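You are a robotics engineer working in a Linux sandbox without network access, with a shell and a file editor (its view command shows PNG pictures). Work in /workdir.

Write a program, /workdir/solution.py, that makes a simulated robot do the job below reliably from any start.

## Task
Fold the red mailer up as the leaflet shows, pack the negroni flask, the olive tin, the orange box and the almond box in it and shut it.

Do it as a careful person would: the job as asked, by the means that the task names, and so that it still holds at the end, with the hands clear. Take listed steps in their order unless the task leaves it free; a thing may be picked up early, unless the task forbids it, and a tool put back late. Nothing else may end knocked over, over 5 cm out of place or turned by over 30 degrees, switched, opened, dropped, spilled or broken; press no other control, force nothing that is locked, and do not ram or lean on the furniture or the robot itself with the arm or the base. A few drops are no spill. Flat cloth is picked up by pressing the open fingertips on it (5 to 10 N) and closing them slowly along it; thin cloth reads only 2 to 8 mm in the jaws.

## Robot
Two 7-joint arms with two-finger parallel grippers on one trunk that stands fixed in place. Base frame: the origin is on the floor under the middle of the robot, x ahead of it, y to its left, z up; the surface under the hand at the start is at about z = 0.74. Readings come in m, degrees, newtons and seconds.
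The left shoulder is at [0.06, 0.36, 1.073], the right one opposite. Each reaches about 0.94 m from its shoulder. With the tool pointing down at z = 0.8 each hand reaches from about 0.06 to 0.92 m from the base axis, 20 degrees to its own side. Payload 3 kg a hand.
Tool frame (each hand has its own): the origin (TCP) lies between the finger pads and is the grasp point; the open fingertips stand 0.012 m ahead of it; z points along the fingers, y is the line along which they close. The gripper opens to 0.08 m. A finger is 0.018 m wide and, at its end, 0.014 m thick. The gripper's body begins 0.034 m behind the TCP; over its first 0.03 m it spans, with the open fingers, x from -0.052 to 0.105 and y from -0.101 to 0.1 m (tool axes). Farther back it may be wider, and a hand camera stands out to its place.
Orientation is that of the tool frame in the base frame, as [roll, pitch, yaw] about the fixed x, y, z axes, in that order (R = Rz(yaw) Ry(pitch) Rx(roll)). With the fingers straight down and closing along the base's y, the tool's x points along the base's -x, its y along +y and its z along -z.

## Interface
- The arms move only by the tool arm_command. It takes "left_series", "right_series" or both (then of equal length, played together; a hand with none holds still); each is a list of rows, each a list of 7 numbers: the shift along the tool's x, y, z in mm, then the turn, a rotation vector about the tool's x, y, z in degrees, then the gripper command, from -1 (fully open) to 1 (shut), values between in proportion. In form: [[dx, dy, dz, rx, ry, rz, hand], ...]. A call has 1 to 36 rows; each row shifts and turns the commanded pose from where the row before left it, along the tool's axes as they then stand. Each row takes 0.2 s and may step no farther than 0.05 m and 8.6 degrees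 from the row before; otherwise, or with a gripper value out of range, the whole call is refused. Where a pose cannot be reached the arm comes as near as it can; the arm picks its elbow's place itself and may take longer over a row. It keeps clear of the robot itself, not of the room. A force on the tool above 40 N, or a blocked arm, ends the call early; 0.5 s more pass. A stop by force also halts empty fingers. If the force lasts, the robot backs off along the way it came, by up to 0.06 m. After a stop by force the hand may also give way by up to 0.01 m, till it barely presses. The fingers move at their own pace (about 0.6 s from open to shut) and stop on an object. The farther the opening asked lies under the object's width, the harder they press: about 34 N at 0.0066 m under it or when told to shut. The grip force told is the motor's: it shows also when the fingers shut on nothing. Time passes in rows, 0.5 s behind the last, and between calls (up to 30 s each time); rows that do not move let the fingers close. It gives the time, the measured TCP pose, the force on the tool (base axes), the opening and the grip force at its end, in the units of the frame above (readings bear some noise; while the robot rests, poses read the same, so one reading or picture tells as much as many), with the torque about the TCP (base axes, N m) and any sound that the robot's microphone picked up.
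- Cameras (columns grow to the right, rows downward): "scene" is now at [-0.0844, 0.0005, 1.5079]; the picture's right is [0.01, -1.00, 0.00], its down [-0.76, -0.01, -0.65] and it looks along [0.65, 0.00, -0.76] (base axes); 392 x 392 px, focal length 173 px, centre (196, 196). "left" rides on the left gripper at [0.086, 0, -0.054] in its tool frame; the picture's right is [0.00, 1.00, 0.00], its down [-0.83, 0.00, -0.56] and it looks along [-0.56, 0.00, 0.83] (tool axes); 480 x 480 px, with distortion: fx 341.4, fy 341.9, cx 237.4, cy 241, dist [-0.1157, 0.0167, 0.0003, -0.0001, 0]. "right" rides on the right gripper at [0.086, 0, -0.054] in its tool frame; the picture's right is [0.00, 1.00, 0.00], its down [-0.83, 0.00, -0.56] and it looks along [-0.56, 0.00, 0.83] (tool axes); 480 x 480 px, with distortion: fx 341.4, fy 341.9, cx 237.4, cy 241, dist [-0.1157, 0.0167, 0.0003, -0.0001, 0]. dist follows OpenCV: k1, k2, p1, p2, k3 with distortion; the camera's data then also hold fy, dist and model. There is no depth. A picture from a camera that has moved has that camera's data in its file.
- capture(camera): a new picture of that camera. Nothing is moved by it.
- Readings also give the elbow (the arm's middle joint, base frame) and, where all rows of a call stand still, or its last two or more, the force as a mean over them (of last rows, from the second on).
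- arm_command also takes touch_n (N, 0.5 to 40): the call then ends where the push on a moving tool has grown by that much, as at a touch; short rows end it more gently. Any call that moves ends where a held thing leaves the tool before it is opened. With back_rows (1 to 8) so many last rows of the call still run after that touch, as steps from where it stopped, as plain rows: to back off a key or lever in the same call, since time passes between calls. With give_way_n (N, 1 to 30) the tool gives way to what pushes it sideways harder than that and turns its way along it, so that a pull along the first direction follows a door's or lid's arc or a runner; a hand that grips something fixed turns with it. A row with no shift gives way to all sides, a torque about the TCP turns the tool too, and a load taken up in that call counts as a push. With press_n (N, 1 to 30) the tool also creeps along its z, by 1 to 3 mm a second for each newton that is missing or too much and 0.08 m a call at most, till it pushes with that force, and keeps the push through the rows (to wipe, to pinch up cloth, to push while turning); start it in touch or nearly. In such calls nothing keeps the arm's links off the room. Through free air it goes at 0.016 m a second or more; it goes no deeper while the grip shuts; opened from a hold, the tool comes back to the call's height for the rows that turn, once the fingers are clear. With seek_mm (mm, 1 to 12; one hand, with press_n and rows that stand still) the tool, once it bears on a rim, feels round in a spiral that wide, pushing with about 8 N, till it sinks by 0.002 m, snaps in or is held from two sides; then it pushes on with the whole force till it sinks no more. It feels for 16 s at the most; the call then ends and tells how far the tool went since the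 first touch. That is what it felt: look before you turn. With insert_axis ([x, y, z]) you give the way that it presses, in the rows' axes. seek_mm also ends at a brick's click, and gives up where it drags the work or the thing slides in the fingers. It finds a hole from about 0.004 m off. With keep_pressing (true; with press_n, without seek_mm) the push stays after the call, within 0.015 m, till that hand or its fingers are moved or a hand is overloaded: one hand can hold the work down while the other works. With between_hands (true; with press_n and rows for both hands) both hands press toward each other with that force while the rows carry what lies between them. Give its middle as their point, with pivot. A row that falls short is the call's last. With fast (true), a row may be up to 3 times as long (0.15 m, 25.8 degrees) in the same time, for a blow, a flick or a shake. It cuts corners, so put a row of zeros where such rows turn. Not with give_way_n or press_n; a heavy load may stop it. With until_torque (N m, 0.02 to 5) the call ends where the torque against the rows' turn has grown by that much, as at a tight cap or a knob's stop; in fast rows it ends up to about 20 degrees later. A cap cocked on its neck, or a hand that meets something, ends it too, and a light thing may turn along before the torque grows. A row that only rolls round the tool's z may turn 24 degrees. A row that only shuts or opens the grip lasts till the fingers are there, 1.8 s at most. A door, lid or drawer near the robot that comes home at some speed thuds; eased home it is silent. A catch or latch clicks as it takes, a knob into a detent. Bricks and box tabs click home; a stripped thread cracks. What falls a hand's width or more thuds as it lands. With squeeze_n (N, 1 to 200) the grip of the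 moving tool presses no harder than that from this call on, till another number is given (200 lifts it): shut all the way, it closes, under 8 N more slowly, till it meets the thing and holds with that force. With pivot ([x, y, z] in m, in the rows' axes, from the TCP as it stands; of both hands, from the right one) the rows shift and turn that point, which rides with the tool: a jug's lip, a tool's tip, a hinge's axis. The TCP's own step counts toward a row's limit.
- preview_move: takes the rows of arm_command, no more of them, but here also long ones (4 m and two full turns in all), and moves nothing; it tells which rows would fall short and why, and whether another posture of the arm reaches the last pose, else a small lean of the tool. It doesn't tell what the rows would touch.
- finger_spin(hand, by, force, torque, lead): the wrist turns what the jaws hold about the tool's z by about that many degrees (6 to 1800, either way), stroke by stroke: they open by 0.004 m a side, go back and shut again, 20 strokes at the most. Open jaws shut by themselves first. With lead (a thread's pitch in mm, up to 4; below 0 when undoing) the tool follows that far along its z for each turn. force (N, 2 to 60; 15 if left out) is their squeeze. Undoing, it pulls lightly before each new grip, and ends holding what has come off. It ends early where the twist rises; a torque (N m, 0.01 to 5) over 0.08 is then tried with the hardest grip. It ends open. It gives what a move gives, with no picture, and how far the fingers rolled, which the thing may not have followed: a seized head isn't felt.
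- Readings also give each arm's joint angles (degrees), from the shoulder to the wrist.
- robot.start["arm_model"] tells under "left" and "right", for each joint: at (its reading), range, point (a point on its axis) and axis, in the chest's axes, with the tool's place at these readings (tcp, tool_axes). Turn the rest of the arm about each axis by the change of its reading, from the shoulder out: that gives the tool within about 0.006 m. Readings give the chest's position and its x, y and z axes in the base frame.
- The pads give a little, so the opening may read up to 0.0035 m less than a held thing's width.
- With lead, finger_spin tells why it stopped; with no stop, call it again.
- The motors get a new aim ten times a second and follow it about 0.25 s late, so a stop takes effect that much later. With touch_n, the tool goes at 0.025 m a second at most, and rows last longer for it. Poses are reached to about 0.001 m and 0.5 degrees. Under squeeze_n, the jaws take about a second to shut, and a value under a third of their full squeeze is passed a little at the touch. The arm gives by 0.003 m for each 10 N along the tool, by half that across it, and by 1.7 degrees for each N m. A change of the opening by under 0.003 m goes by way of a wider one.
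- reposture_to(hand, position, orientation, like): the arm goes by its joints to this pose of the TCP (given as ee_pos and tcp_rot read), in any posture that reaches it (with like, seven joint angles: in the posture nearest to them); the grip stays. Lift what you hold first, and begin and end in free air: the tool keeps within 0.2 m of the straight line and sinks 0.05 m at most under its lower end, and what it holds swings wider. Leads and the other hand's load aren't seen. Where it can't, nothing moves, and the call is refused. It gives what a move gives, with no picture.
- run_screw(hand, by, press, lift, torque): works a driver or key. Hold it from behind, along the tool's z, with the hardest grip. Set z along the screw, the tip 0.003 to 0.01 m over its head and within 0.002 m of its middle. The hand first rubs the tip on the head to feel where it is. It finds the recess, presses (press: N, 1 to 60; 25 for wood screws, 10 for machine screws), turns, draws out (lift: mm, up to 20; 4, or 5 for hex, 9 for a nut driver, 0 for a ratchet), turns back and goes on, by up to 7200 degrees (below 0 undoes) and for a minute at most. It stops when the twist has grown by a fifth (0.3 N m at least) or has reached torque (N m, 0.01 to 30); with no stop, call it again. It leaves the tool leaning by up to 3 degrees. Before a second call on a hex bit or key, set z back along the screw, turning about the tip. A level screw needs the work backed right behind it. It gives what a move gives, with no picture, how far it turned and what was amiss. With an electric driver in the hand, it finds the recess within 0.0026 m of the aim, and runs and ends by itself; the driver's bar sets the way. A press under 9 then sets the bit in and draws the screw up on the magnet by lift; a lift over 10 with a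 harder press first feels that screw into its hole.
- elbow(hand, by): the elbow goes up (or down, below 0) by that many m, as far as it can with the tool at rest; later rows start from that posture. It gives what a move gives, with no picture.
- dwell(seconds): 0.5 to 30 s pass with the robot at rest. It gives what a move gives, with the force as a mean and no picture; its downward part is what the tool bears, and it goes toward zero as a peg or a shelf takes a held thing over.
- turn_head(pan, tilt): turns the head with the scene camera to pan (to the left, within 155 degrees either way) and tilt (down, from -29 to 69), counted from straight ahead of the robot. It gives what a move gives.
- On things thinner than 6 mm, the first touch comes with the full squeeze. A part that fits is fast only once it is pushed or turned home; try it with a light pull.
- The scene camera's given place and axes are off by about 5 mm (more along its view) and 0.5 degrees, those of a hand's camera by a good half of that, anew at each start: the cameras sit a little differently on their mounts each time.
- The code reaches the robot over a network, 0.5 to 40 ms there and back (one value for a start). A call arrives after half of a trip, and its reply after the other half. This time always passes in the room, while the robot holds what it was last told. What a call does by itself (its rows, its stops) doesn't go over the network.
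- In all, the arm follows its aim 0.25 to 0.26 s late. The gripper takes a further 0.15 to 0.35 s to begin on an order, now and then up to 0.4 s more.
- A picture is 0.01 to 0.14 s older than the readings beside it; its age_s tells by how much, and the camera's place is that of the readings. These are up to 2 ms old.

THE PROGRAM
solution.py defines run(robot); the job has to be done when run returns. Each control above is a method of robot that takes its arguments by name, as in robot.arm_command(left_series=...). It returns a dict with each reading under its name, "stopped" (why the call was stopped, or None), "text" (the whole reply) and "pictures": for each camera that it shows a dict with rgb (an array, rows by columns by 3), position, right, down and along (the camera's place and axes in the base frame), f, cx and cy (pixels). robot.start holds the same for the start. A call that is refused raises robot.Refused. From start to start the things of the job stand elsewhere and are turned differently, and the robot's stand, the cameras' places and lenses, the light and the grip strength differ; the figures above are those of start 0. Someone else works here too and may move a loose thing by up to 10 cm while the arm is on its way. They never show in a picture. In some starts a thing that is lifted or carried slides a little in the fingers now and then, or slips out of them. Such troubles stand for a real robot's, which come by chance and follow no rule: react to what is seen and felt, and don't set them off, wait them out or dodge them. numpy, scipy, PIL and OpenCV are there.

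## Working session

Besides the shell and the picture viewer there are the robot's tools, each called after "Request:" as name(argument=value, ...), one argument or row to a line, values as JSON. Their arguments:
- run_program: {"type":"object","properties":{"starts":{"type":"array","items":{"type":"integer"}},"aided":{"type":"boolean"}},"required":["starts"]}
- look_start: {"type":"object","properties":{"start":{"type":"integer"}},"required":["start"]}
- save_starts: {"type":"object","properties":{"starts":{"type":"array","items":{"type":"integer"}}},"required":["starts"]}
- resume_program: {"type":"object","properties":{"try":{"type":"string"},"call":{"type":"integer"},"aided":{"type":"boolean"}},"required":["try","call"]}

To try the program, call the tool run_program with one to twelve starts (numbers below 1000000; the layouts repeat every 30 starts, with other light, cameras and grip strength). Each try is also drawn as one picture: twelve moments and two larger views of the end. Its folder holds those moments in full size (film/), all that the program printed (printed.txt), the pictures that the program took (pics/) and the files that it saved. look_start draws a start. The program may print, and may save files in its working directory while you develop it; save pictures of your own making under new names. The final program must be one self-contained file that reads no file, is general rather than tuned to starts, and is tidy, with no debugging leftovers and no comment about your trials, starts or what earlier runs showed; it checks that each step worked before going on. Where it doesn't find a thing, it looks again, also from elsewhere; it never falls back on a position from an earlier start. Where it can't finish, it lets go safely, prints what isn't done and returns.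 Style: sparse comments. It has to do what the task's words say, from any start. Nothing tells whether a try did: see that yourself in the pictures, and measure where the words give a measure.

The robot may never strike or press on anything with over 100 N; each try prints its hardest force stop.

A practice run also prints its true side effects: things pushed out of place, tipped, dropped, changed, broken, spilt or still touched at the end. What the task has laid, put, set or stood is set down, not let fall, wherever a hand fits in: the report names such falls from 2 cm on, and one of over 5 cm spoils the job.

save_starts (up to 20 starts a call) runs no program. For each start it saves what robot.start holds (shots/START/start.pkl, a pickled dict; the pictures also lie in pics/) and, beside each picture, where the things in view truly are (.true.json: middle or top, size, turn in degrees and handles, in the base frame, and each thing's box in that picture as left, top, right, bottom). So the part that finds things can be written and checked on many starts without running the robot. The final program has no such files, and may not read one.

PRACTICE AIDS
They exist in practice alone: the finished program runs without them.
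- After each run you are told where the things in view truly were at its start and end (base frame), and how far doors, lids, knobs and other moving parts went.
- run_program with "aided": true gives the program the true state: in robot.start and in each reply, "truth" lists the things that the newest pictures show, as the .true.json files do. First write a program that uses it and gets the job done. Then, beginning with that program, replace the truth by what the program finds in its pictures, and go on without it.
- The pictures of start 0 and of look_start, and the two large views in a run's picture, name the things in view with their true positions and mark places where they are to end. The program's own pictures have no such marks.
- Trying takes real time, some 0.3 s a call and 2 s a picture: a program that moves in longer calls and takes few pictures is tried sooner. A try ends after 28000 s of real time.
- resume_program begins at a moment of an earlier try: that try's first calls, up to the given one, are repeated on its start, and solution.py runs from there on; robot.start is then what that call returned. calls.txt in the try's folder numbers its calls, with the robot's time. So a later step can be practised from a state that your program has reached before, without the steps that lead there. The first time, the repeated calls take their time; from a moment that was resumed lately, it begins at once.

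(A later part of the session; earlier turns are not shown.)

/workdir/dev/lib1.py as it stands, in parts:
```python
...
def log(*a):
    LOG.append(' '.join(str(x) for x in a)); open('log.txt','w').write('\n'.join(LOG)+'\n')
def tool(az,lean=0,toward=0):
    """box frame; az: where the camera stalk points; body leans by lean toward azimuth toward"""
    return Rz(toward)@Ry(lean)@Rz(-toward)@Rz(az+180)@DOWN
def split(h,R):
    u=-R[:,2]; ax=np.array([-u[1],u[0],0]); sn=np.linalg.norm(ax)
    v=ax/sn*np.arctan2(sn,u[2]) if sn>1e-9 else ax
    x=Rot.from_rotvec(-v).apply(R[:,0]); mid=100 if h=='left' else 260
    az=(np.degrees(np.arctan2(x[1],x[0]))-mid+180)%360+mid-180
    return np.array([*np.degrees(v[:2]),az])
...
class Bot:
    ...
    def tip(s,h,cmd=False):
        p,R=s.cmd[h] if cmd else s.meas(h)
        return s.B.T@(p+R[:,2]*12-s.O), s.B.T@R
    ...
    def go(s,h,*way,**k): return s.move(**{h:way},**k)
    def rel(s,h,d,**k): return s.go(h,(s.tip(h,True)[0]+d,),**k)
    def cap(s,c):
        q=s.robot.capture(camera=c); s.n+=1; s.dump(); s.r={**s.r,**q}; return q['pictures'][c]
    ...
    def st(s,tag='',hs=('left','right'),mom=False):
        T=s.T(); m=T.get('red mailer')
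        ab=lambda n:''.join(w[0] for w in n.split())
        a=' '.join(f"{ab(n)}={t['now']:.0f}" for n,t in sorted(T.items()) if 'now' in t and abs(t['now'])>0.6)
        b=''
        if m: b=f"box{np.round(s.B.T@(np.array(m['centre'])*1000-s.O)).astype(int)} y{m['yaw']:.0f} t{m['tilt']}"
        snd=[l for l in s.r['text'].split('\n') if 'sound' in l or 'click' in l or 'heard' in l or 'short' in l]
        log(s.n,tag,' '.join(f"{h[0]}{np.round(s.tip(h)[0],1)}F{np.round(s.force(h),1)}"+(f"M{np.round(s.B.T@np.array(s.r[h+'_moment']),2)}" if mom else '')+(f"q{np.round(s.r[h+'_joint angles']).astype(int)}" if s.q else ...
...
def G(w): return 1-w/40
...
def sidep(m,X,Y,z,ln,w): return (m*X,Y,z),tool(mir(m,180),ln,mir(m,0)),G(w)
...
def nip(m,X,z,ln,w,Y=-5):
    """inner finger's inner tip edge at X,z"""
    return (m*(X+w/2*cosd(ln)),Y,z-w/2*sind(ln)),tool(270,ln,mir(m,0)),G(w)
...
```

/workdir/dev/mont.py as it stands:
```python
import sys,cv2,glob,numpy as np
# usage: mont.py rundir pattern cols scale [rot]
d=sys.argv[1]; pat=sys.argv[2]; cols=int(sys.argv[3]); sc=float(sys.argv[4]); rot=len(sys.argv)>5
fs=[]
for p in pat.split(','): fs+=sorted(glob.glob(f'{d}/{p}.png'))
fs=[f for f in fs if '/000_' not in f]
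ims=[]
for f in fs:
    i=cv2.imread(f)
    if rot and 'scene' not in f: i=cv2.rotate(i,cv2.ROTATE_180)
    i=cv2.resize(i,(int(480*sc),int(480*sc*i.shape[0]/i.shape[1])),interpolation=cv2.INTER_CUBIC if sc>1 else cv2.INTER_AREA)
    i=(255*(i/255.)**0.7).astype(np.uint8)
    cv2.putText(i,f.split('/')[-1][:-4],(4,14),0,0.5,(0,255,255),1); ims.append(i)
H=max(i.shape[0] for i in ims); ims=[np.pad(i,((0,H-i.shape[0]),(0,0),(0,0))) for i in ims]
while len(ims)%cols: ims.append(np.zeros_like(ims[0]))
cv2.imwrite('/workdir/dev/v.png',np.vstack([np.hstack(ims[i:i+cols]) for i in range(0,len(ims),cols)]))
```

```bash
cd /workdir; dev/lg; python3 dev/mont.py $(ls -d runs/* | tail -1) 'pics/*right' 3 0.8
```

```text
20:59:45
73 pressed l[-152.7 -22.2 7.7]F[1. -2.4 15.1] r[-39.7 11.3 24.7]F[7.1 3.6 24.8] box[0 -12 1] y178 t0 bw=152 fw=81 lbe=-40 lfe=-12 l=3 rbe=-40
74 back l[-152.7 -22.1 7.7]F[0.1 -1.3 15.6] r[-39.2 123.1 159.]F[-0.2 0.5 -0.2] box[0 -12 2] y178 t0 bw=84 fw=81 lbe=-17 lfe=-12 lwt=1 l=2 tf=1
[425. 132. 740.] [-193. 5. 0.]
82 pinch l[-64.8 -59.2 25.5]F[0.3 0.4 -0.4] r[-48.1 268.2 217.4]F[0.3 0.6 0.2] box[0 0 1] y179 t0 bw=80 fw=90 lbe=-17 lfe=-12 lwt=1 l=2 tf=1
88 carried l[-64.7 -58.8 25.5]F[0.2 -1.6 4.9] r[286.1 -197.4 215.1]F[0.4 0.5 -0.2] box[0 0 2] y-90 t0 bw=78 fw=90 lbe=-17 lfe=-12 l=2 rfe=-12
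92 pulled l[-65.3 -58.3 25.4]F[-0.7 0.6 5.4] r[105.7 -2.9 23.7]F[0.8 0.6 -0.1] box[-1 1 2] y-90 t0 bw=78 fw=90 lbe=-17 lfe=-12 rbe=-17 rfe=82
95 pulled l[-65.5 -58.5 25.4]F[-1.3 -1.4 5.3] r[112.4 13.1 24.2]F[2.3 1.5 0.8] box[-1 0 1] y-90 t0 bw=86 fw=90 lbe=-17 lfe=-12 rbe=70 rfe=42
99 in l[-66.5 -58.4 25.4]F[-2.5 -0.6 5.2] r[68. 2.5 24.2]F[0.9 0.3 0.4] box[-2 1 1] y-90 t0 bw=77 fw=90 lbe=-17 lfe=-12 rbe=142 rfe=151
100 out l[-65.3 -58.5 25.4]F[-0.5 -1.4 5.2] r[162.5 0.9 21.5]F[0.5 -0.4 -0.4] box[-1 0 2] y-90 t0 fw=90 lbe=-17 lfe=-12 rbe=74 rfe=79
104 nudged l[-65.3 -58.6 25.4]F[0.4 -1. 5.4] r[227.6 0.9 87.7]F[-0.4 -0.6 0.] box[-1 0 2] y-90 t0 bw=84 fw=90 lbe=-17 lfe=-12 rbe=74 rlw=2
106 under l[-67. -62.4 46.4]F[-0.5 -0.5 0.] r[201.3 1.3 10.9]F[-0. -0.6 -0.1] box[0 -1 21] y-90 t9 bw=82 fw=75 lbe=-16 lfe=-12 low=3 lwt=1 rbe=74 row=2
107 lowered l[-65.1 -60.9 25.3]F[-0. -1.8 5.3] r[201.4 1.2 10.9]F[0.7 -0. -0.3] box[-1 1 2] y-90 t0 bw=81 fw=84 lbe=-15 lfe=-12 liw=1 low=1 lwt=1 rbe=74 riw=5 rlw=2 row=10
108 35 l[-66.5 -61.6 25.3]F[-2.7 -0.7 4.9] r[184.4 -7.6 46.4]F[4.2 2.3 1.1] box[-1 -1 4] y-91 t3 bw=81 fw=87 lbe=-15 lfe=-12 liw=1 low=1 lwt=1 rbe=74 riw=6 rlw=2 row=28
109 60 l[-66. -61.5 25.3]F[-1.2 -1. 5.] r[157.2 -9.5 69.2]F[1. 0.2 -0.3] box[-1 -1 6] y-90 t4 bw=77 fw=89 lbe=-15 lfe=-12 liw=1 low=1 lwt=1 rbe=78 riw=5 rlw=2 row=54
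111 75 l[-66.1 -59. 25.4]F[0.2 -0.1 5.5] r[132.4 -8.8 83.1]F[1.4 -0.1 0.4] box[-1 0 4] y-90 t2 bw=76 fw=92 lbe=-15 lfe=-12 liw=1 low=1 lwt=1 rbe=84 riw=4 rlw=2 row=72
112 90 l[-66. -59. 25.4]F[0.5 -0.4 5.2] r[109. -8.4 87.5]F[0.5 0.9 -0.5] box[-1 0 3] y-90 t1 bw=76 fw=91 lbe=-15 lfe=-12 liw=1 low=1 lwt=1 rbe=89 riw=4 rlw=2 row=87
113 side l[-66. -59. 25.4]F[0.5 -0.4 5.2] r[109. -8.4 87.5]F[0.5 0.9 -0.5] box[-1 0 3] y-90 t1 fw=91 lbe=-15 lfe=-12 liw=1 low=1 lwt=1 rbe=89 riw=4 rlw=2 row=87
115 open l[-66.2 -58.6 25.5]F[-0.5 -0.2 4.9] r[107.6 -3.3 74.5]F[1.8 0.3 2.9] box[-2 1 1] y-89 t0 fw=90 lbe=-15 lfe=-12 lwt=1 rbe=92 riw=12 rlw=1 row=90
117 90 l[-66.6 -58.5 25.5]F[-2.4 -0.6 3.5] r[76.4 -3.5 52.8]F[1.2 0.4 3.3] box[-3 2 1] y-89 t0 bw=77 fw=90 lfe=-12 rbe=100 rfe=90 riw=28 rlw=1 row=90 rwt=66
118 110 l[-66.5 -58.5 25.4]F[-1.5 -0.4 4.4] r[74.1 -3.7 42.4]F[0.4 -1. 3.1] box[-3 2 1] y-89 t0 bw=77 fw=90 lfe=-12 rbe=97 rfe=90 riw=59 rlw=1 row=90 rwt=56
120 130 l[-66.2 -58.6 25.4]F[-0.7 2. 3.8] r[76.7 -3.7 32.5]F[0.3 -0. 3.9] box[-2 1 1] y-89 t0 bw=78 fw=90 lfe=-12 lwt=1 rbe=93 rfe=90 riw=78 row=90 rwt=55
121 150 l[-66.2 -58.5 25.4]F[-1.3 0.6 4.9] r[81.2 -3.5 23.9]F[0.9 1.5 5.2] box[-2 1 1] y-89 t0 bw=78 fw=90 lfe=-12 lwt=1 rbe=90 rfe=90 riw=99 row=89 rwt=50
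123 165 l[-66.5 -58.5 25.4]F[-1.4 1. 4.5] r[84.2 -3.8 21.3]F[-2.4 -1.7 9.3] box[-3 1 1] y-89 t0 bw=79 fw=90 lfe=-12 lwt=1 rbe=89 rfe=90 riw=108 row=89 rwt=48
124 175 l[-65.9 -58.5 25.4]F[1. 1.9 5.1] r[87.5 -4.1 19.8]F[-3.8 -1. 6.] box[-2 1 1] y-90 t0 bw=79 fw=90 lfe=-12 lwt=1 rbe=89 rfe=90 riw=115 row=90 rwt=49
126 shut l[-65.3 -58.4 25.3]F[1. 2.9 3.4] r[91.2 -3.9 19.9]F[-0.7 -0.3 7.9] box[-1 1 1] y-90 t0 bw=81 fw=90 lfe=-12 lwt=1 rbe=90 rfe=90 riw=123 row=90 rwt=48
0.0139 taken
127 opened l[-65.3 -58.7 25.3]F[1. 1.8 4.] r[91.9 -4.6 20.1]F[-1.3 -1.7 1.1] box[-1 1 2] y-90 t0 bw=81 fw=90 lfe=-12 lwt=1 rbe=89 rfe=90 riw=109 row=89 rwt=49
129 up l[-65. -58.9 25.3]F[0.4 -0.2 1.] r[91.5 -4.8 77.6]F[0.3 -0.4 -0.8] box[-1 0 2] y-90 t0 fw=90 lfe=-12 lwt=1 rbe=80 rfe=87 riw=68 rlw=1 row=51 rwt=33
```

```bash
cd /workdir; dev/mk 047 123 <<'E'
def main(robot):
    b=Bot(robot); m=1; h='right'; N=[(None,),(None,)]
    for z in (18,15,12,9):
        b.go(h,nip(m,80,z,0,24),*N,step=1.5); b.st(z); log(b.r['text'])
    b.go(h,(nip(m,92,9,0,10)[0],None,1),*N,step=1.5); b.cap(h); b.st('shut'); log(b.r[h+'_grip_width'],b.r['text'])
    b.go(h,(None,None,G(30)),*N); b.st('opened'); b.rel(h,[0,0,10],step=5);b.st('opened'); b.rel(h,[0,0,60]); b.cap(h); b.st('up')
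E
```

```text
(no output)
```

Request:
resume_program(
  try="047_start11",
  call=123,
  aided=true,
)

```text
start 11: the program ran to its end; ended at 194 s after 10 calls; force stops 0; side effects: parcel front is still touched; parcel right inner is still touched; picture: runs/048_start11/film.png
truly, at the start (base frame, m): red mailer middle [0.482, -0.016, 0.741], turned -97.0 degrees; negroni flask middle [0.531, 0.361, 0.749], turned -60.0 degrees; red mailer inside top [0.486, -0.017, 0.743], turned -97.0 degrees; olive tin middle [0.663, 0.245, 0.749], turned -61.0 degrees; orange box middle [0.517, -0.364, 0.749], turned -146.0 degrees; almond box middle [0.693, -0.383, 0.75], turned -96.0 degrees; red mailer right back ear middle [0.554, -0.147, 0.741], turned to 0.0 degrees (shut 90.0, open 0.0); red mailer right lid wing middle [0.645, -0.145, 0.741], turned to 0.0 degrees (shut 90.0, open 0.0); red mailer left inner wall middle [0.505, 0.175, 0.741], turned to 0.0 degrees (shut 90.0, open 0.0); red mailer left wall top middle [0.501, 0.143, 0.741], turned to 0.0 degrees (shut 90.0, open 0.0); red mailer right inner wall middle [0.459, -0.208, 0.741], turned to 0.0 degrees (shut 90.0, open 0.0); red mailer right wall top middle [0.463, -0.176, 0.741], turned to 0.0 degrees (shut 90.0, open 0.0); red mailer left back ear middle [0.583, 0.093, 0.741], turned to 0.0 degrees (shut 90.0, open 0.0); red mailer right outer wall middle [0.467, -0.144, 0.741], turned to -0.0 degrees (shut 90.0, open 0.0); red mailer left outer wall middle [0.497, 0.111, 0.741], turned to -0.0 degrees (shut 90.0, open 0.0); red mailer left lid wing middle [0.67, 0.07, 0.741], turned to 0.0 degrees (shut 90.0, open 0.0)
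truly, at the end (base frame, m): red mailer middle [0.61, 0.001, 0.742], turned -90.0 degrees; negroni flask middle [0.531, 0.361, 0.749], turned -60.0 degrees; red mailer inside top [0.614, 0.001, 0.743], turned -90.0 degrees; olive tin middle [0.649, 0.266, 0.749], turned -79.0 degrees; orange box middle [0.517, -0.364, 0.749], turned -146.0 degrees; almond box middle [0.693, -0.383, 0.75], turned -96.0 degrees; red mailer right inner wall middle [0.61, -0.101, 0.806], turned to 70.7 degrees (shut 90.0, open 0.0); red mailer right wall top middle [0.61, -0.129, 0.795], turned to 35.3 degrees (shut 90.0, open 0.0); red mailer left front ear middle [0.545, 0.121, 0.77], turned to -11.5 degrees (shut 90.0, open 0.0); red mailer right outer wall middle [0.61, -0.114, 0.767], turned to 57.8 degrees (shut 90.0, open 0.0); red mailer right front ear middle [0.577, -0.096, 0.77], turned to 87.3 degrees (shut 90.0, open 0.0); red mailer front wall middle [0.551, 0.001, 0.771], turned to 89.9 degrees (shut 90.0, open 0.0); red mailer right back ear middle [0.647, -0.098, 0.773], turned to 82.1 degrees (shut 90.0, open 0.0); red mailer right lid wing middle [0.684, -0.108, 0.858], turned to 1.4 degrees (shut 90.0, open 0.0); red mailer left outer wall middle [0.61, 0.129, 0.742], turned to 0.6 degrees (shut 90.0, open 0.0); red mailer left wall top middle [0.61, 0.161, 0.742], turned to 0.9 degrees (shut 90.0, open 0.0)
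truly, parts that move: red mailer right back ear turns from 90 (shut) to 0 (open) degrees: 0 at the start, -39.6 to 142.4 on the way, 82.1 at the end; red mailer right lid wing turns from 90 (shut) to 0 (open) degrees: 0 at the start, 0 to 1.5 on the way, 1.4 at the end; red mailer left inner wall turns from 90 (shut) to 0 (open) degrees: 0 at the start, 0 to 0.7 on the way, 0.7 at the end; red mailer left wall top turns from 90 (shut) to 0 (open) degrees: 0 at the start, 0 to 0.9 on the way, 0.9 at the end; red mailer right inner wall turns from 90 (shut) to 0 (open) degrees: 0 at the start, 0 to 116 on the way, 70.7 at the end; red mailer right wall top turns from 90 (shut) to 0 (open) degrees: 0 at the start, 0 to 67.5 on the way, 35.3 at the end; red mailer left back ear turns from 90 (shut) to 0 (open) degrees: 0 at the start, -39.6 to 0.4 on the way, -15.2 at the end; red mailer right outer wall turns from 90 (shut) to 0 (open) degrees: -0 at the start, -0 to 90.5 on the way, 57.8 at the end
```

```bash
cd /workdir; dev/lg; python3 dev/mont.py $(ls -d runs/* | tail -1) 'pics/*right' 2 1.1
```

```text
21:03:39
124 18 l[-65.1 -59.2 25.2]F[-1.1 -0.8 3.3] r[86.5 -3.5 19.9]F[-4.1 0.2 9.5] box[-1 0 1] y-90 t0 bw=79 fw=90 lbe=-15 lfe=-12 lwt=1 rbe=89 rfe=90 riw=110 rlw=1 row=89 rwt=49
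right joints allow a turn about the tool's z of: [30.0, -270.0]
125 15 l[-65. -59.2 25.2]F[1.4 -0.1 2.9] r[86.8 -3.5 19.6]F[-1.3 -1.6 15.] box[-1 0 1] y-90 t0 bw=80 fw=90 lbe=-15 lfe=-12 lwt=1 rbe=89 rfe=90 riw=109 rlw=1 row=89 rwt=50
right joints allow a turn about the tool's z of: [40.0, -270.0]
126 12 l[-65. -59.2 25.2]F[0.7 1. 1.7] r[86.8 -3.4 19.4]F[-0.1 -6. 21.3] box[-1 0 1] y-90 t0 bw=80 fw=90 lbe=-15 lfe=-12 lwt=1 rbe=89 rfe=90 riw=107 rlw=1 row=89 rwt=53
right joints allow a turn about the tool's z of: [40.0, -270.0]
127 9 l[-65. -59.2 25.2]F[0.7 0.8 2.6] r[86.9 -2.9 18.9]F[0.9 -8.9 28.] box[-1 1 1] y-90 t0 bw=80 fw=89 lbe=-15 lfe=-12 lwt=1 rbe=89 rfe=90 riw=104 rlw=1 row=89 rwt=56
right joints allow a turn about the tool's z of: [40.0, -270.0]
129 shut l[-65.2 -59.1 25.2]F[0.6 0.8 0.5] r[93.4 -2.7 18.7]F[5.2 -4.3 26.8] box[-1 1 1] y-90 t0 bw=81 fw=89 lbe=-15 lfe=-12 lwt=1 rbe=90 rfe=90 riw=116 rlw=1 row=90 rwt=60
0.0108 taken
130 opened l[-65.3 -59. 25.1]F[-0.9 0.1 2.2] r[93.1 -2.3 19.4]F[-0.8 -0.3 2.3] box[-1 1 1] y-90 t0 bw=82 fw=90 lbe=-15 lfe=-12 lwt=1 rbe=89 rfe=90 riw=110 rlw=1 row=89 rwt=55
131 opened l[-64.9 -59.2 25.1]F[0.7 0.6 2.9] r[93.4 -3.3 18.4]F[-2.9 1.4 5.5] box[0 0 1] y-90 t0 bw=82 fw=90 lbe=-15 lfe=-12 lwt=1 rbe=89 rfe=90 riw=97 rlw=1 row=89 rwt=68
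133 up l[-65.3 -59.3 25.1]F[1.3 -0.3 4.] r[94.8 -5.1 75.8]F[0.7 -0.7 0.4] box[-1 0 2] y-90 t0 fw=90 lfe=-12 lwt=1 l=2 rbe=82 rfe=87 riw=71 rlw=1 row=58 rwt=35
```

View /workdir/dev/v.png

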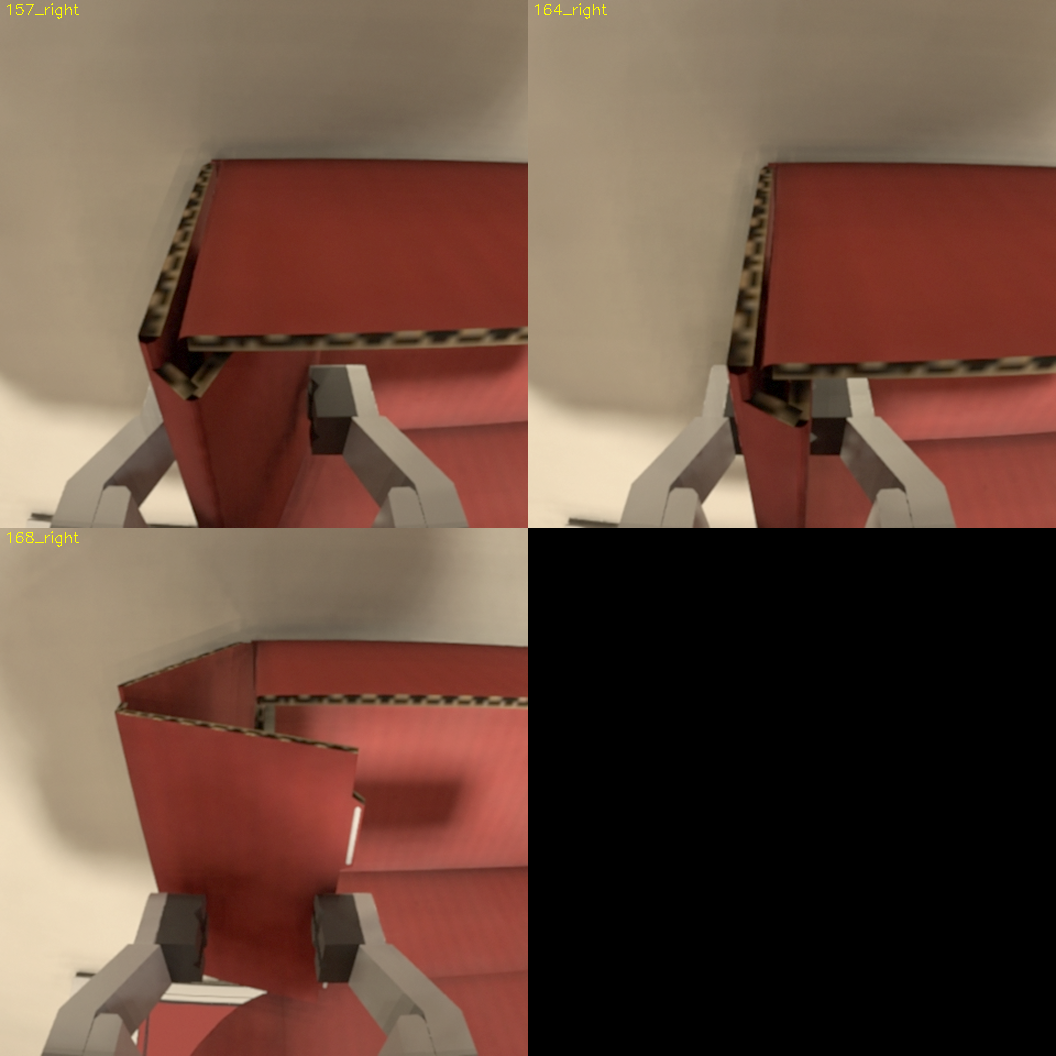

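```bash
cd /workdir; dev/mk 047 118 <<'E'
def main(robot):
    b=Bot(robot); m=1; h='right'; o='left'; N=[(None,),(None,)]
    b.rel(o,[0,0,4],step=4); b.go(o,(None,None,G(40)),*N); p,R=b.tip(o,True); b.go(o,(p-R[:,2]*60,)); b.cap('scene'); b.st('released')
    S=lambda X,Y,z: sidep(-m,X,Y,z,58,0)
    b.go(o,((-220,-50,130),tool(270,30,180),1),S(190,60,125),S(175,135,125),S(122,135,125)); b.go(o,S(122,100,128),S(122,72,128),step=9); b.cap('scene'); b.st('held')
    b.go(h,nip(m,58,37,5,44),step=4); b.st('130')
    b.go(h,nip(m,68,26,0,33),step=3); b.st('150')
    b.go(h,nip(m,77,21,0,24),step=3); b.cap(h); b.st('165')
    b.go(h,nip(m,85,21,0,16),step=2); b.st('175'); log(b.r['text'])
    b.go(h,(nip(m,90,21,0,10)[0],None,1),*N,step=1.5); b.cap(h); b.st('shut'); log(b.r[h+'_grip_width'],b.r['text'])
    b.rel(h,[0,0,-8],step=2); b.st('down'); log(b.r['text'])
    b.rel(h,[0,0,8],step=4)
    b.go(h,(None,None,G(40)),*N); b.st('opened'); b.rel(h,[0,0,60]); b.cap(h); b.st('up')
E
```

```text
(no output)
```

Request:
resume_program(
  try="047_start11",
  call=118,
  aided=true,
)

```text
start 11: the program ran to its end; ended at 203 s after 19 calls; force stops 0; side effects: parcel left dust is still touched; parcel right side is still touched; parcel right inner is still touched; picture: runs/049_start11/film.png
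truly, at the start (base frame, m): red mailer middle [0.482, -0.016, 0.741], turned -97.0 degrees; negroni flask middle [0.531, 0.361, 0.749], turned -60.0 degrees; red mailer inside top [0.486, -0.017, 0.743], turned -97.0 degrees; olive tin middle [0.663, 0.245, 0.749], turned -61.0 degrees; orange box middle [0.517, -0.364, 0.749], turned -146.0 degrees; almond box middle [0.693, -0.383, 0.75], turned -96.0 degrees; red mailer right back ear middle [0.554, -0.147, 0.741], turned to 0.0 degrees (shut 90.0, open 0.0); red mailer right lid wing middle [0.645, -0.145, 0.741], turned to 0.0 degrees (shut 90.0, open 0.0); red mailer left inner wall middle [0.505, 0.175, 0.741], turned to 0.0 degrees (shut 90.0, open 0.0); red mailer left wall top middle [0.501, 0.143, 0.741], turned to 0.0 degrees (shut 90.0, open 0.0); red mailer right inner wall middle [0.459, -0.208, 0.741], turned to 0.0 degrees (shut 90.0, open 0.0); red mailer right wall top middle [0.463, -0.176, 0.741], turned to 0.0 degrees (shut 90.0, open 0.0); red mailer left back ear middle [0.583, 0.093, 0.741], turned to 0.0 degrees (shut 90.0, open 0.0); red mailer right outer wall middle [0.467, -0.144, 0.741], turned to -0.0 degrees (shut 90.0, open 0.0); red mailer left outer wall middle [0.497, 0.111, 0.741], turned to -0.0 degrees (shut 90.0, open 0.0); red mailer left lid wing middle [0.67, 0.07, 0.741], turned to 0.0 degrees (shut 90.0, open 0.0)
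truly, at the end (base frame, m): red mailer middle [0.607, -0.017, 0.763], turned -91.0 degrees; negroni flask middle [0.531, 0.361, 0.749], turned -60.0 degrees; red mailer inside top [0.611, -0.017, 0.764], turned -91.0 degrees; olive tin middle [0.649, 0.27, 0.749], turned -80.0 degrees; orange box middle [0.517, -0.364, 0.749], turned -146.0 degrees; almond box middle [0.693, -0.383, 0.75], turned -96.0 degrees; red mailer right inner wall middle [0.61, -0.083, 0.818], turned to 73.3 degrees (shut 90.0, open 0.0); red mailer right wall top middle [0.611, -0.108, 0.834], turned to 51.6 degrees (shut 90.0, open 0.0); red mailer right outer wall middle [0.608, -0.113, 0.803], turned to 87.3 degrees (shut 90.0, open 0.0); red mailer left lid wing middle [0.669, 0.103, 0.863], turned to 3.8 degrees (shut 90.0, open 0.0); red mailer right front ear middle [0.572, -0.108, 0.807], turned to 89.0 degrees (shut 90.0, open 0.0); red mailer right back ear middle [0.641, -0.109, 0.798], turned to 89.4 degrees (shut 90.0, open 0.0); red mailer right lid wing middle [0.668, -0.114, 0.887], turned to -0.1 degrees (shut 90.0, open 0.0); red mailer front wall middle [0.547, -0.013, 0.796], turned to 82.7 degrees (shut 90.0, open 0.0); red mailer back wall middle [0.668, -0.015, 0.787], turned to 90.9 degrees (shut 90.0, open 0.0); red mailer left back ear middle [0.676, 0.104, 0.772], turned to -15.2 degrees (shut 90.0, open 0.0)
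truly, parts that move: red mailer right back ear turns from 90 (shut) to 0 (open) degrees: 0 at the start, -39.6 to 142.4 on the way, 89.4 at the end; red mailer right lid wing turns from 90 (shut) to 0 (open) degrees: 0 at the start, -0.1 to 1.5 on the way, -0.1 at the end; red mailer left inner wall turns from 90 (shut) to 0 (open) degrees: 0 at the start, 0 to 0.7 on the way, 0.7 at the end; red mailer left wall top turns from 90 (shut) to 0 (open) degrees: 0 at the start, 0 to 0.9 on the way, 0.8 at the end; red mailer right inner wall turns from 90 (shut) to 0 (open) degrees: 0 at the start, 0 to 111.3 on the way, 73.3 at the end; red mailer right wall top turns from 90 (shut) to 0 (open) degrees: 0 at the start, 0 to 81.5 on the way, 51.6 at the end; red mailer left back ear turns from 90 (shut) to 0 (open) degrees: 0 at the start, -39.6 to 0.4 on the way, -15.2 at the end; red mailer right outer wall turns from 90 (shut) to 0 (open) degrees: -0 at the start, -0 to 90.5 on the way, 87.3 at the end
```

```bash
cd /workdir; dev/lg; python3 dev/mont.py $(ls -d runs/* | tail -1) 'pics/*right' 2 1.1
```

```text
21:10:09
122 released l[-85.2 -59.7 82.9]F[0.4 0.3 -0.6] r[75.8 -4.7 42.3]F[0.3 1.1 1.7] box[-1 1 1] y-90 t0 bw=78 fw=83 lfe=-12 lwt=1 l=2 rbe=92 riw=56 rlw=1 row=88
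125 held l[-121.3 72.7 128.7]F[-0.3 0.5 0.] r[75.8 -4.9 42.4]F[0. 0.5 1.4] box[-2 0 1] y-90 t0 bw=91 fw=82 lbe=-15 llw=2 l=3 rbe=89 riw=55 rlw=1 row=87 tf=1
126 130 l[-121.2 72.7 128.5]F[1.1 -0.3 0.] r[77. -5.2 31.4]F[-0.8 0.6 1.3] box[-2 0 1] y-90 t0 bw=90 fw=82 lbe=-15 llw=2 l=3 rbe=89 riw=56 rlw=1 row=87 tf=1
127 150 l[-121.2 72.7 128.5]F[-0.6 0. -0.5] r[82.2 -4.5 21.5]F[-0. -1.1 1.6] box[-2 0 1] y-89 t0 bw=90 fw=83 lbe=-15 llw=2 l=3 rbe=89 riw=70 rlw=1 row=88 tf=1
129 165 l[-121.1 72.7 128.5]F[-0.2 0.1 -0.6] r[86.3 -3.8 17.5]F[-0.1 0.1 1.9] box[-3 0 1] y-89 t0 bw=90 fw=83 lbe=-15 llw=2 rbe=90 rfe=89 riw=82 rlw=1 row=89 rwt=82
130 175 l[-121.2 72.7 128.5]F[-0.6 -0.3 0.9] r[90.4 -3.6 17.6]F[-0. -1.1 3.8] box[-1 1 1] y-90 t0 bw=91 fw=83 lbe=-15 llw=2 rbe=90 rfe=89 riw=95 rlw=1 row=89 rwt=76
right joints allow a turn about the tool's z of: [130.0, -270.0]
132 shut l[-121.4 72.5 128.6]F[0.5 -0. 0.3] r[92.5 -4. 18.1]F[0.3 -1.8 6.] box[-3 2 2] y-90 t0 bw=91 fw=83 lbe=-15 llw=2 rbe=90 rfe=90 riw=111 rlw=1 row=90 rwt=69
0.0088 taken
133 down l[-121.4 72.3 128.9]F[0.3 0.7 -0.1] r[92.6 -3.8 18.1]F[2.2 -6.3 20.3] box[-3 2 1] y-90 t0 bw=91 fw=83 lbe=-15 llw=2 rbe=90 rfe=90 riw=111 rlw=1 row=90 rwt=69
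right joints allow a turn about the tool's z of: [130.0, -270.0]
135 opened l[-121.4 72.6 128.6]F[-0.8 0.5 -0.5] r[92.9 -4.6 17.8]F[0.4 0.1 3.4] box[-2 1 1] y-90 t0 bw=91 fw=83 lbe=-15 llw=2 rbe=90 rfe=90 riw=92 rlw=1 row=90 rwt=69
137 up l[-123.3 73.1 129.1]F[-2.5 1.6 0.3] r[93.5 -4.5 73.5]F[3.4 0.2 -1.1] box[17 -3 23] y-91 t8 bw=91 fw=83 lbe=-15 llw=4 rbe=89 rfe=89 riw=73 row=87 rwt=52
```

View /workdir/dev/v.png

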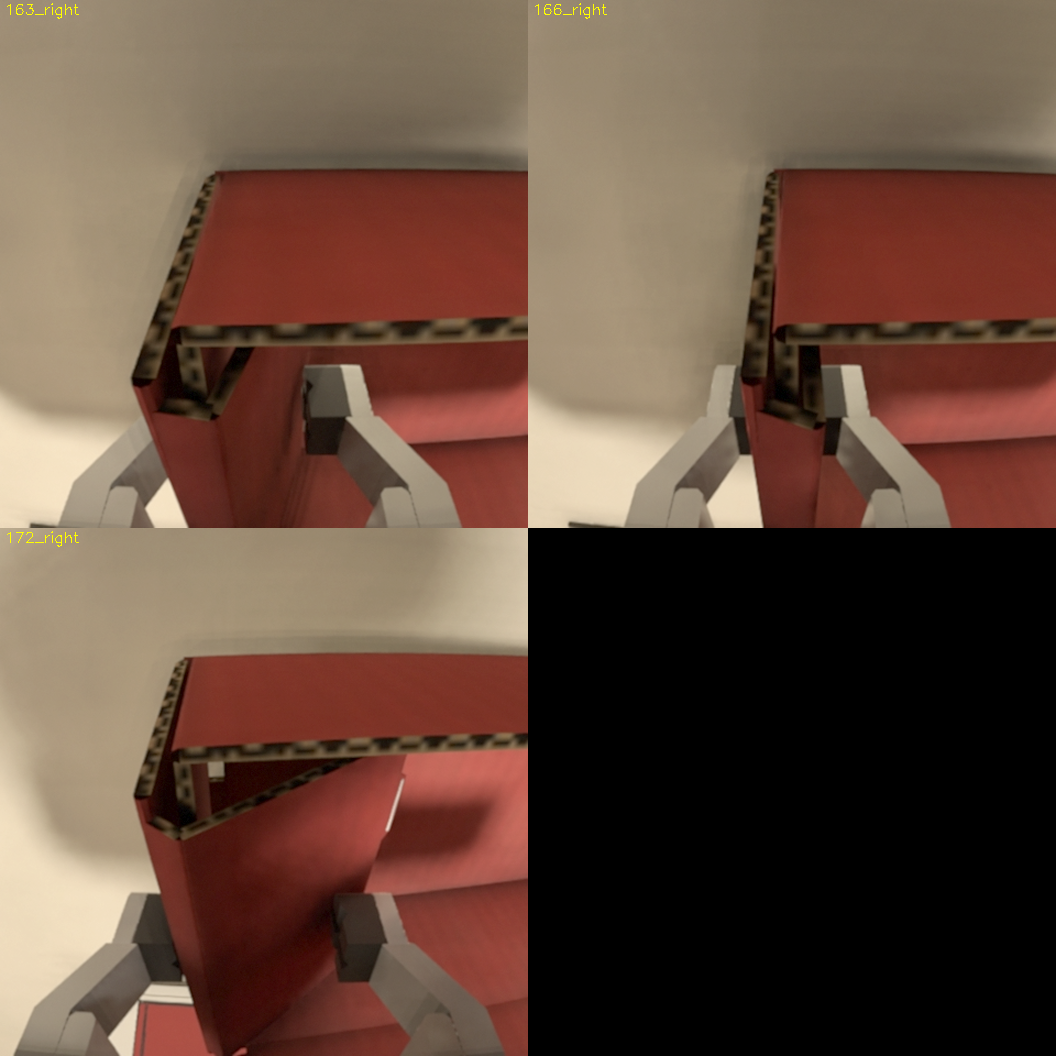

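```bash
cd /workdir; dev/mk 049 129 <<'E'
def main(robot):
    b=Bot(robot); m=1; h='right'; o='left'; N=[(None,),(None,)]
    def s(t): b.st(t,[h]); log(b.r[h+'_grip_width'],b.r['text'].split('\n')[-1] if 'allow' not in b.r['text'].split('\n')[-1] else '')
    b.go(h,nip(m,77,16,0,24),*N,step=1.5); s('palm')
    b.go(h,nip(m,82,16,0,19),*N,step=1.5); s('19')
    b.go(h,nip(m,86,16,0,15),*N,step=1.5); s('15')
    b.go(h,nip(m,89,16,0,11.5),*N,step=1.5); s('11'); b.cap(h)
    b.go(h,nip(m,89,11,0,11.5),*N,step=1.5); s('hard'); b.cap(h)
    b.go(h,(None,None,1),*N,*N,*N,squeeze_n=7); s('squeeze7')
    b.go(h,(None,None,1),*N,*N,*N,squeeze_n=200); s('squeeze')
    b.rel(h,[0,0,10],step=4)
    b.go(h,(None,None,G(40)),*N); s('opened'); b.cap(h)
E
```

```text
(no output)
```

Request:
resume_program(
  try="049_start11",
  call=129,
  aided=true,
)

```text
start 11: the program ran to its end; ended at 210 s after 12 calls; force stops 0; side effects: parcel right inner is still touched; parcel left dust is still touched; parcel right roll is still touched; picture: runs/050_start11/film.png
truly, at the start (base frame, m): red mailer middle [0.482, -0.016, 0.741], turned -97.0 degrees; negroni flask middle [0.531, 0.361, 0.749], turned -60.0 degrees; red mailer inside top [0.486, -0.017, 0.743], turned -97.0 degrees; olive tin middle [0.663, 0.245, 0.749], turned -61.0 degrees; orange box middle [0.517, -0.364, 0.749], turned -146.0 degrees; almond box middle [0.693, -0.383, 0.75], turned -96.0 degrees; red mailer right back ear middle [0.554, -0.147, 0.741], turned to 0.0 degrees (shut 90.0, open 0.0); red mailer right lid wing middle [0.645, -0.145, 0.741], turned to 0.0 degrees (shut 90.0, open 0.0); red mailer left inner wall middle [0.505, 0.175, 0.741], turned to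 0.0 degrees (shut 90.0, open 0.0); red mailer left wall top middle [0.501, 0.143, 0.741], turned to 0.0 degrees (shut 90.0, open 0.0); red mailer right inner wall middle [0.459, -0.208, 0.741], turned to 0.0 degrees (shut 90.0, open 0.0); red mailer right wall top middle [0.463, -0.176, 0.741], turned to 0.0 degrees (shut 90.0, open 0.0); red mailer left back ear middle [0.583, 0.093, 0.741], turned to 0.0 degrees (shut 90.0, open 0.0); red mailer right outer wall middle [0.467, -0.144, 0.741], turned to -0.0 degrees (shut 90.0, open 0.0); red mailer left outer wall middle [0.497, 0.111, 0.741], turned to -0.0 degrees (shut 90.0, open 0.0); red mailer left lid wing middle [0.67, 0.07, 0.741], turned to 0.0 degrees (shut 90.0, open 0.0)
truly, at the end (base frame, m): red mailer middle [0.61, 0.001, 0.741], turned -90.0 degrees; negroni flask middle [0.531, 0.361, 0.749], turned -60.0 degrees; red mailer inside top [0.614, 0.001, 0.743], turned -90.0 degrees; olive tin middle [0.649, 0.27, 0.749], turned -80.0 degrees; orange box middle [0.517, -0.364, 0.749], turned -146.0 degrees; almond box middle [0.693, -0.383, 0.75], turned -96.0 degrees; red mailer right outer wall middle [0.61, -0.098, 0.771], turned to 88.5 degrees (shut 90.0, open 0.0); red mailer right inner wall middle [0.61, -0.081, 0.776], turned to 87.0 degrees (shut 90.0, open 0.0); red mailer right front ear middle [0.574, -0.094, 0.773], turned to 89.3 degrees (shut 90.0, open 0.0); red mailer right wall top middle [0.61, -0.095, 0.802], turned to 72.4 degrees (shut 90.0, open 0.0); red mailer left lid wing middle [0.664, 0.11, 0.859], turned to 1.4 degrees (shut 90.0, open 0.0); red mailer right back ear middle [0.643, -0.094, 0.769], turned to 89.5 degrees (shut 90.0, open 0.0); red mailer left back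 ear middle [0.676, 0.121, 0.77], turned to -15.2 degrees (shut 90.0, open 0.0); red mailer right lid wing middle [0.665, -0.108, 0.859], turned to 1.4 degrees (shut 90.0, open 0.0); red mailer front wall middle [0.548, 0.001, 0.771], turned to 83.0 degrees (shut 90.0, open 0.0); red mailer back wall middle [0.669, 0.001, 0.771], turned to 90.5 degrees (shut 90.0, open 0.0)
truly, parts that move: red mailer right back ear turns from 90 (shut) to 0 (open) degrees: 0 at the start, 0 to 95.9 on the way, 89.5 at the end; red mailer right lid wing turns from 90 (shut) to 0 (open) degrees: 0 at the start, 0 to 1.4 on the way, 1.4 at the end; red mailer left inner wall turns from 90 (shut) to 0 (open) degrees: 0 at the start, 0 to 0 on the way, 0 at the end; red mailer left wall top turns from 90 (shut) to 0 (open) degrees: 0 at the start, 0 to 0 on the way, 0 at the end; red mailer right inner wall turns from 90 (shut) to 0 (open) degrees: 0 at the start, 0 to 94.9 on the way, 87 at the end; red mailer right wall top turns from 90 (shut) to 0 (open) degrees: 0 at the start, 0 to 84.6 on the way, 72.4 at the end; red mailer left back ear turns from 90 (shut) to 0 (open) degrees: 0 at the start, -15.2 to 0 on the way, -15.2 at the end; red mailer right outer wall turns from 90 (shut) to 0 (open) degrees: -0 at the start, -0 to 90 on the way, 88.5 at the end
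```

```bash
cd /workdir; dev/lg | sed -E 's/l[a-z]+=-?[0-9]+ ?//g'; python3 dev/mont.py $(ls -d runs/* | tail -1) 'pics/*right' 2 1.1
```

```text
21:12:56
130 palm r[86. -3.2 16.4]F[0.4 -2.6 9.5] box[-3 1 1] y-89 t0 bw=90 fw=84 l=3 rbe=90 rfe=89 riw=79 rrow=89 rwt=84 tf=1
0.0238 head pan, tilt: [-1.6, 52.9]
131 19 r[86.7 -3.4 16.3]F[-2.7 -0.6 9.9] box[-3 1 2] y-89 t0 bw=91 fw=84 l=3 rbe=90 rfe=89 riw=81 rrow=89 rwt=85 tf=1
0.0209 head pan, tilt: [-1.6, 52.9]
132 15 r[89.2 -3.1 16.5]F[-2.2 -0.8 8.] box[-1 2 1] y-90 t0 bw=91 fw=84 l=3 rbe=90 rfe=89 riw=84 rrow=89 rwt=83 tf=1
0.0198 head pan, tilt: [-1.6, 52.9]
133 11 r[91.6 -3.1 16.7]F[-0. -1. 13.1] box[1 2 1] y-90 t0 bw=91 fw=84 l=3 rbe=90 rfe=89 riw=87 rrow=89 rwt=81 tf=1
0.0187 head pan, tilt: [-1.6, 52.9]
135 hard r[91.8 -2.1 16.8]F[2.2 -2.2 22.2] box[1 3 1] y-90 t0 bw=91 fw=83 l=3 rbe=90 rfe=89 riw=89 rrow=89 rwt=80 tf=1
0.018 head pan, tilt: [-1.6, 52.9]
137 squeeze7 r[91.8 -2. 16.9]F[1.4 -3.2 20.5] box[1 3 1] y-90 t0 bw=91 fw=83 l=3 rbe=90 rfe=89 riw=89 rrow=89 rwt=79 tf=1
0.0184 head pan, tilt: [-1.6, 52.9]
138 squeeze r[92. -1.9 16.9]F[1.4 -2.3 22.4] box[1 3 1] y-90 t0 bw=91 fw=83 l=3 rbe=90 rfe=89 riw=90 rrow=89 rwt=79 tf=1
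0.018 head pan, tilt: [-1.6, 52.9]
140 opened r[92.1 -5.3 17.9]F[-0.1 -1.3 2.9] box[-1 0 1] y-90 t0 bw=90 fw=83 l=3 rbe=90 rfe=89 riw=87 rrow=88 rwt=72 tf=1
0.0394 head pan, tilt: [-1.6, 52.9]
```

```bash
cd /workdir; dev/mk 049 129 <<'E'
def main(robot):
    b=Bot(robot); m=1; h='right'; o='left'; N=[(None,),(None,)]
    def s(t): b.st(t,[h]); log(b.r[h+'_grip_width'],b.r[h+'_grasp_force'],[l for l in b.r['text'].split('\n') if l.split(':')[0].split('_')[0] not in('left','right','clock','chest position','chest axes','head pan, tilt') and 'allow' not in l])
    b.go(h,nip(m,80,24,0,20),*N,step=2); s('20')
    for w in (11,9.5,8,6):
        b.go(h,((95,-5,24),None,G(w)),*N,*N,step=2); s(w)
        b.go(h,((95,-5,12),),*N,step=2); s('press')
        b.go(h,((95,-5,24),),step=4)
    b.go(h,(None,None,G(40)),*N); s('opened'); b.cap(h)
E
```

```text
(no output)
```

Request:
resume_program(
  try="049_start11",
  call=129,
  aided=true,
)

```text
start 11: the program ran to its end; ended at 220 s after 15 calls; force stops 0; side effects: none; picture: runs/051_start11/film.png
truly, at the start (base frame, m): red mailer middle [0.482, -0.016, 0.741], turned -97.0 degrees; negroni flask middle [0.531, 0.361, 0.749], turned -60.0 degrees; red mailer inside top [0.486, -0.017, 0.743], turned -97.0 degrees; olive tin middle [0.663, 0.245, 0.749], turned -61.0 degrees; orange box middle [0.517, -0.364, 0.749], turned -146.0 degrees; almond box middle [0.693, -0.383, 0.75], turned -96.0 degrees; red mailer right back ear middle [0.554, -0.147, 0.741], turned to 0.0 degrees (shut 90.0, open 0.0); red mailer right lid wing middle [0.645, -0.145, 0.741], turned to 0.0 degrees (shut 90.0, open 0.0); red mailer left inner wall middle [0.505, 0.175, 0.741], turned to 0.0 degrees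 (shut 90.0, open 0.0); red mailer left wall top middle [0.501, 0.143, 0.741], turned to 0.0 degrees (shut 90.0, open 0.0); red mailer right inner wall middle [0.459, -0.208, 0.741], turned to 0.0 degrees (shut 90.0, open 0.0); red mailer right wall top middle [0.463, -0.176, 0.741], turned to 0.0 degrees (shut 90.0, open 0.0); red mailer left back ear middle [0.583, 0.093, 0.741], turned to 0.0 degrees (shut 90.0, open 0.0); red mailer right outer wall middle [0.467, -0.144, 0.741], turned to -0.0 degrees (shut 90.0, open 0.0); red mailer left outer wall middle [0.497, 0.111, 0.741], turned to -0.0 degrees (shut 90.0, open 0.0); red mailer left lid wing middle [0.67, 0.07, 0.741], turned to 0.0 degrees (shut 90.0, open 0.0)
truly, at the end (base frame, m): red mailer middle [0.61, 0.001, 0.741], turned -90.0 degrees; negroni flask middle [0.531, 0.361, 0.749], turned -60.0 degrees; red mailer inside top [0.614, 0.001, 0.743], turned -90.0 degrees; olive tin middle [0.649, 0.27, 0.749], turned -80.0 degrees; orange box middle [0.517, -0.364, 0.749], turned -146.0 degrees; almond box middle [0.693, -0.383, 0.75], turned -96.0 degrees; red mailer right inner wall middle [0.61, -0.091, 0.773], turned to 103.4 degrees (shut 90.0, open 0.0); red mailer right outer wall middle [0.61, -0.098, 0.771], turned to 89.7 degrees (shut 90.0, open 0.0); red mailer right wall top middle [0.61, -0.094, 0.801], turned to 75.7 degrees (shut 90.0, open 0.0); red mailer right front ear middle [0.574, -0.094, 0.773], turned to 89.5 degrees (shut 90.0, open 0.0); red mailer left lid wing middle [0.663, 0.11, 0.859], turned to 1.5 degrees (shut 90.0, open 0.0); red mailer right lid wing middle [0.663, -0.108, 0.859], turned to 1.3 degrees (shut 90.0, open 0.0); red mailer left back ear middle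 [0.675, 0.121, 0.77], turned to -15.2 degrees (shut 90.0, open 0.0); red mailer front wall middle [0.548, 0.001, 0.771], turned to 83.4 degrees (shut 90.0, open 0.0); red mailer back wall middle [0.669, 0.001, 0.771], turned to 91.2 degrees (shut 90.0, open 0.0); red mailer lid middle [0.664, 0.001, 0.858], turned to 3.0 degrees (shut 90.0, open 0.0)
truly, parts that move: red mailer right back ear turns from 90 (shut) to 0 (open) degrees: 0 at the start, 0 to 0 on the way, 0 at the end; red mailer right lid wing turns from 90 (shut) to 0 (open) degrees: 0 at the start, 0 to 1.4 on the way, 1.3 at the end; red mailer left inner wall turns from 90 (shut) to 0 (open) degrees: 0 at the start, 0 to 0 on the way, 0 at the end; red mailer left wall top turns from 90 (shut) to 0 (open) degrees: 0 at the start, 0 to 0 on the way, 0 at the end; red mailer right inner wall turns from 90 (shut) to 0 (open) degrees: 0 at the start, 0 to 110.5 on the way, 103.4 at the end; red mailer right wall top turns from 90 (shut) to 0 (open) degrees: 0 at the start, 0 to 81.7 on the way, 75.7 at the end; red mailer left back ear turns from 90 (shut) to 0 (open) degrees: 0 at the start, -15.2 to 0 on the way, -15.2 at the end; red mailer right outer wall turns from 90 (shut) to 0 (open) degrees: -0 at the start, -0 to 90 on the way, 89.7 at the end
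```

```bash
cd /workdir; dev/lg | sed -E 's/ l[a-z]+=-?[0-9]+//g'
```

```text
21:15:05
130 20 r[87.9 -4.1 19.3]F[0.3 -0.7 -0.6] box[-2 0 3] y-89 t1 bw=91 fw=83 l=3 rfe=89 riw=85 rlw=1 row=89 rwt=82
0.0198 2.1 []
131 11 r[92.5 -4.7 19.4]F[0.4 -0.3 -0.2] box[-1 1 2] y-90 t0 bw=91 fw=83 l=3 rfe=90 riw=105 rlw=1 row=90 rwt=70
0.0128 5.0 []
132 press r[92.4 -3.5 17.8]F[4.1 -5.8 18.2] box[-1 1 1] y-90 t0 bw=91 fw=83 l=3 rfe=90 riw=105 rlw=1 row=90 rwt=70
0.0126 6.0 []
134 9.5 r[92.6 -4.7 20.5]F[0.8 0.2 -0.5] box[-2 0 3] y-90 t1 bw=91 fw=83 l=3 rfe=90 riw=109 rlw=1 row=90 rwt=69
0.0103 4.5 []
135 press r[92.1 -3.1 17.8]F[2.8 -5.2 16.5] box[-2 1 1] y-90 t0 bw=91 fw=83 l=3 rfe=90 riw=109 rlw=1 row=90 rwt=69
0.0103 5.2 []
137 8 r[93. -4.6 20.2]F[0.2 0.1 0.7] box[-2 0 3] y-90 t0 bw=91 fw=83 l=3 rfe=90 riw=110 rlw=1 row=90 rwt=70
0.0093 5.6 []
138 press r[92.4 -2.6 17.4]F[3.8 -6. 16.6] box[-3 2 2] y-90 t0 bw=91 fw=83 l=3 rfe=90 riw=105 rlw=1 row=90 rwt=75
0.0094 6.2 []
140 6 r[92.5 -4.9 20.]F[0.6 0.2 0.2] box[-2 0 4] y-90 t0 bw=91 fw=83 l=3 rfe=90 riw=105 rlw=1 row=90 rwt=76
0.0093 12.5 []
141 press r[91.6 -2.7 16.9]F[1.5 -4.2 15.8] box[-3 2 1] y-90 t0 bw=91 fw=83 l=3 rfe=90 riw=104 rlw=1 row=90 rwt=76
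0.0093 12.8 []
143 opened r[92.4 -4.4 19.8]F[0.1 -0.2 0.6] box[-1 0 1] y-90 t0 bw=91 fw=83 l=3 rfe=90 riw=103 rlw=1 row=90 rwt=76
0.0404 0.1 []
```

```bash
cd /workdir; dev/mk 051 143 <<'E'
def main(robot):
    b=Bot(robot); m=1; h='right'; o='left'; N=[(None,),(None,)]
    def s(t): b.st(t,[h]); log(b.r[h+'_grip_width'],b.r[h+'_grasp_force'],[l for l in b.r['text'].split('\n') if l.split(':')[0].split('_')[0] not in('left','right','clock','chest position','chest axes','head pan, tilt') and 'allow' not in l])
    log(list(b.r))
    for z in (16,13,10,7):
        b.go(h,((95,-5,z),),*N,step=2); s('press')
    b.go(h,((95,-5,80),),step=10); b.cap(h); s('up')
    b.go(o,sidep(-1,122,110,128,58,0),step=8); b.cap('scene'); b.st('left off')
E
```

```text
(no output)
```

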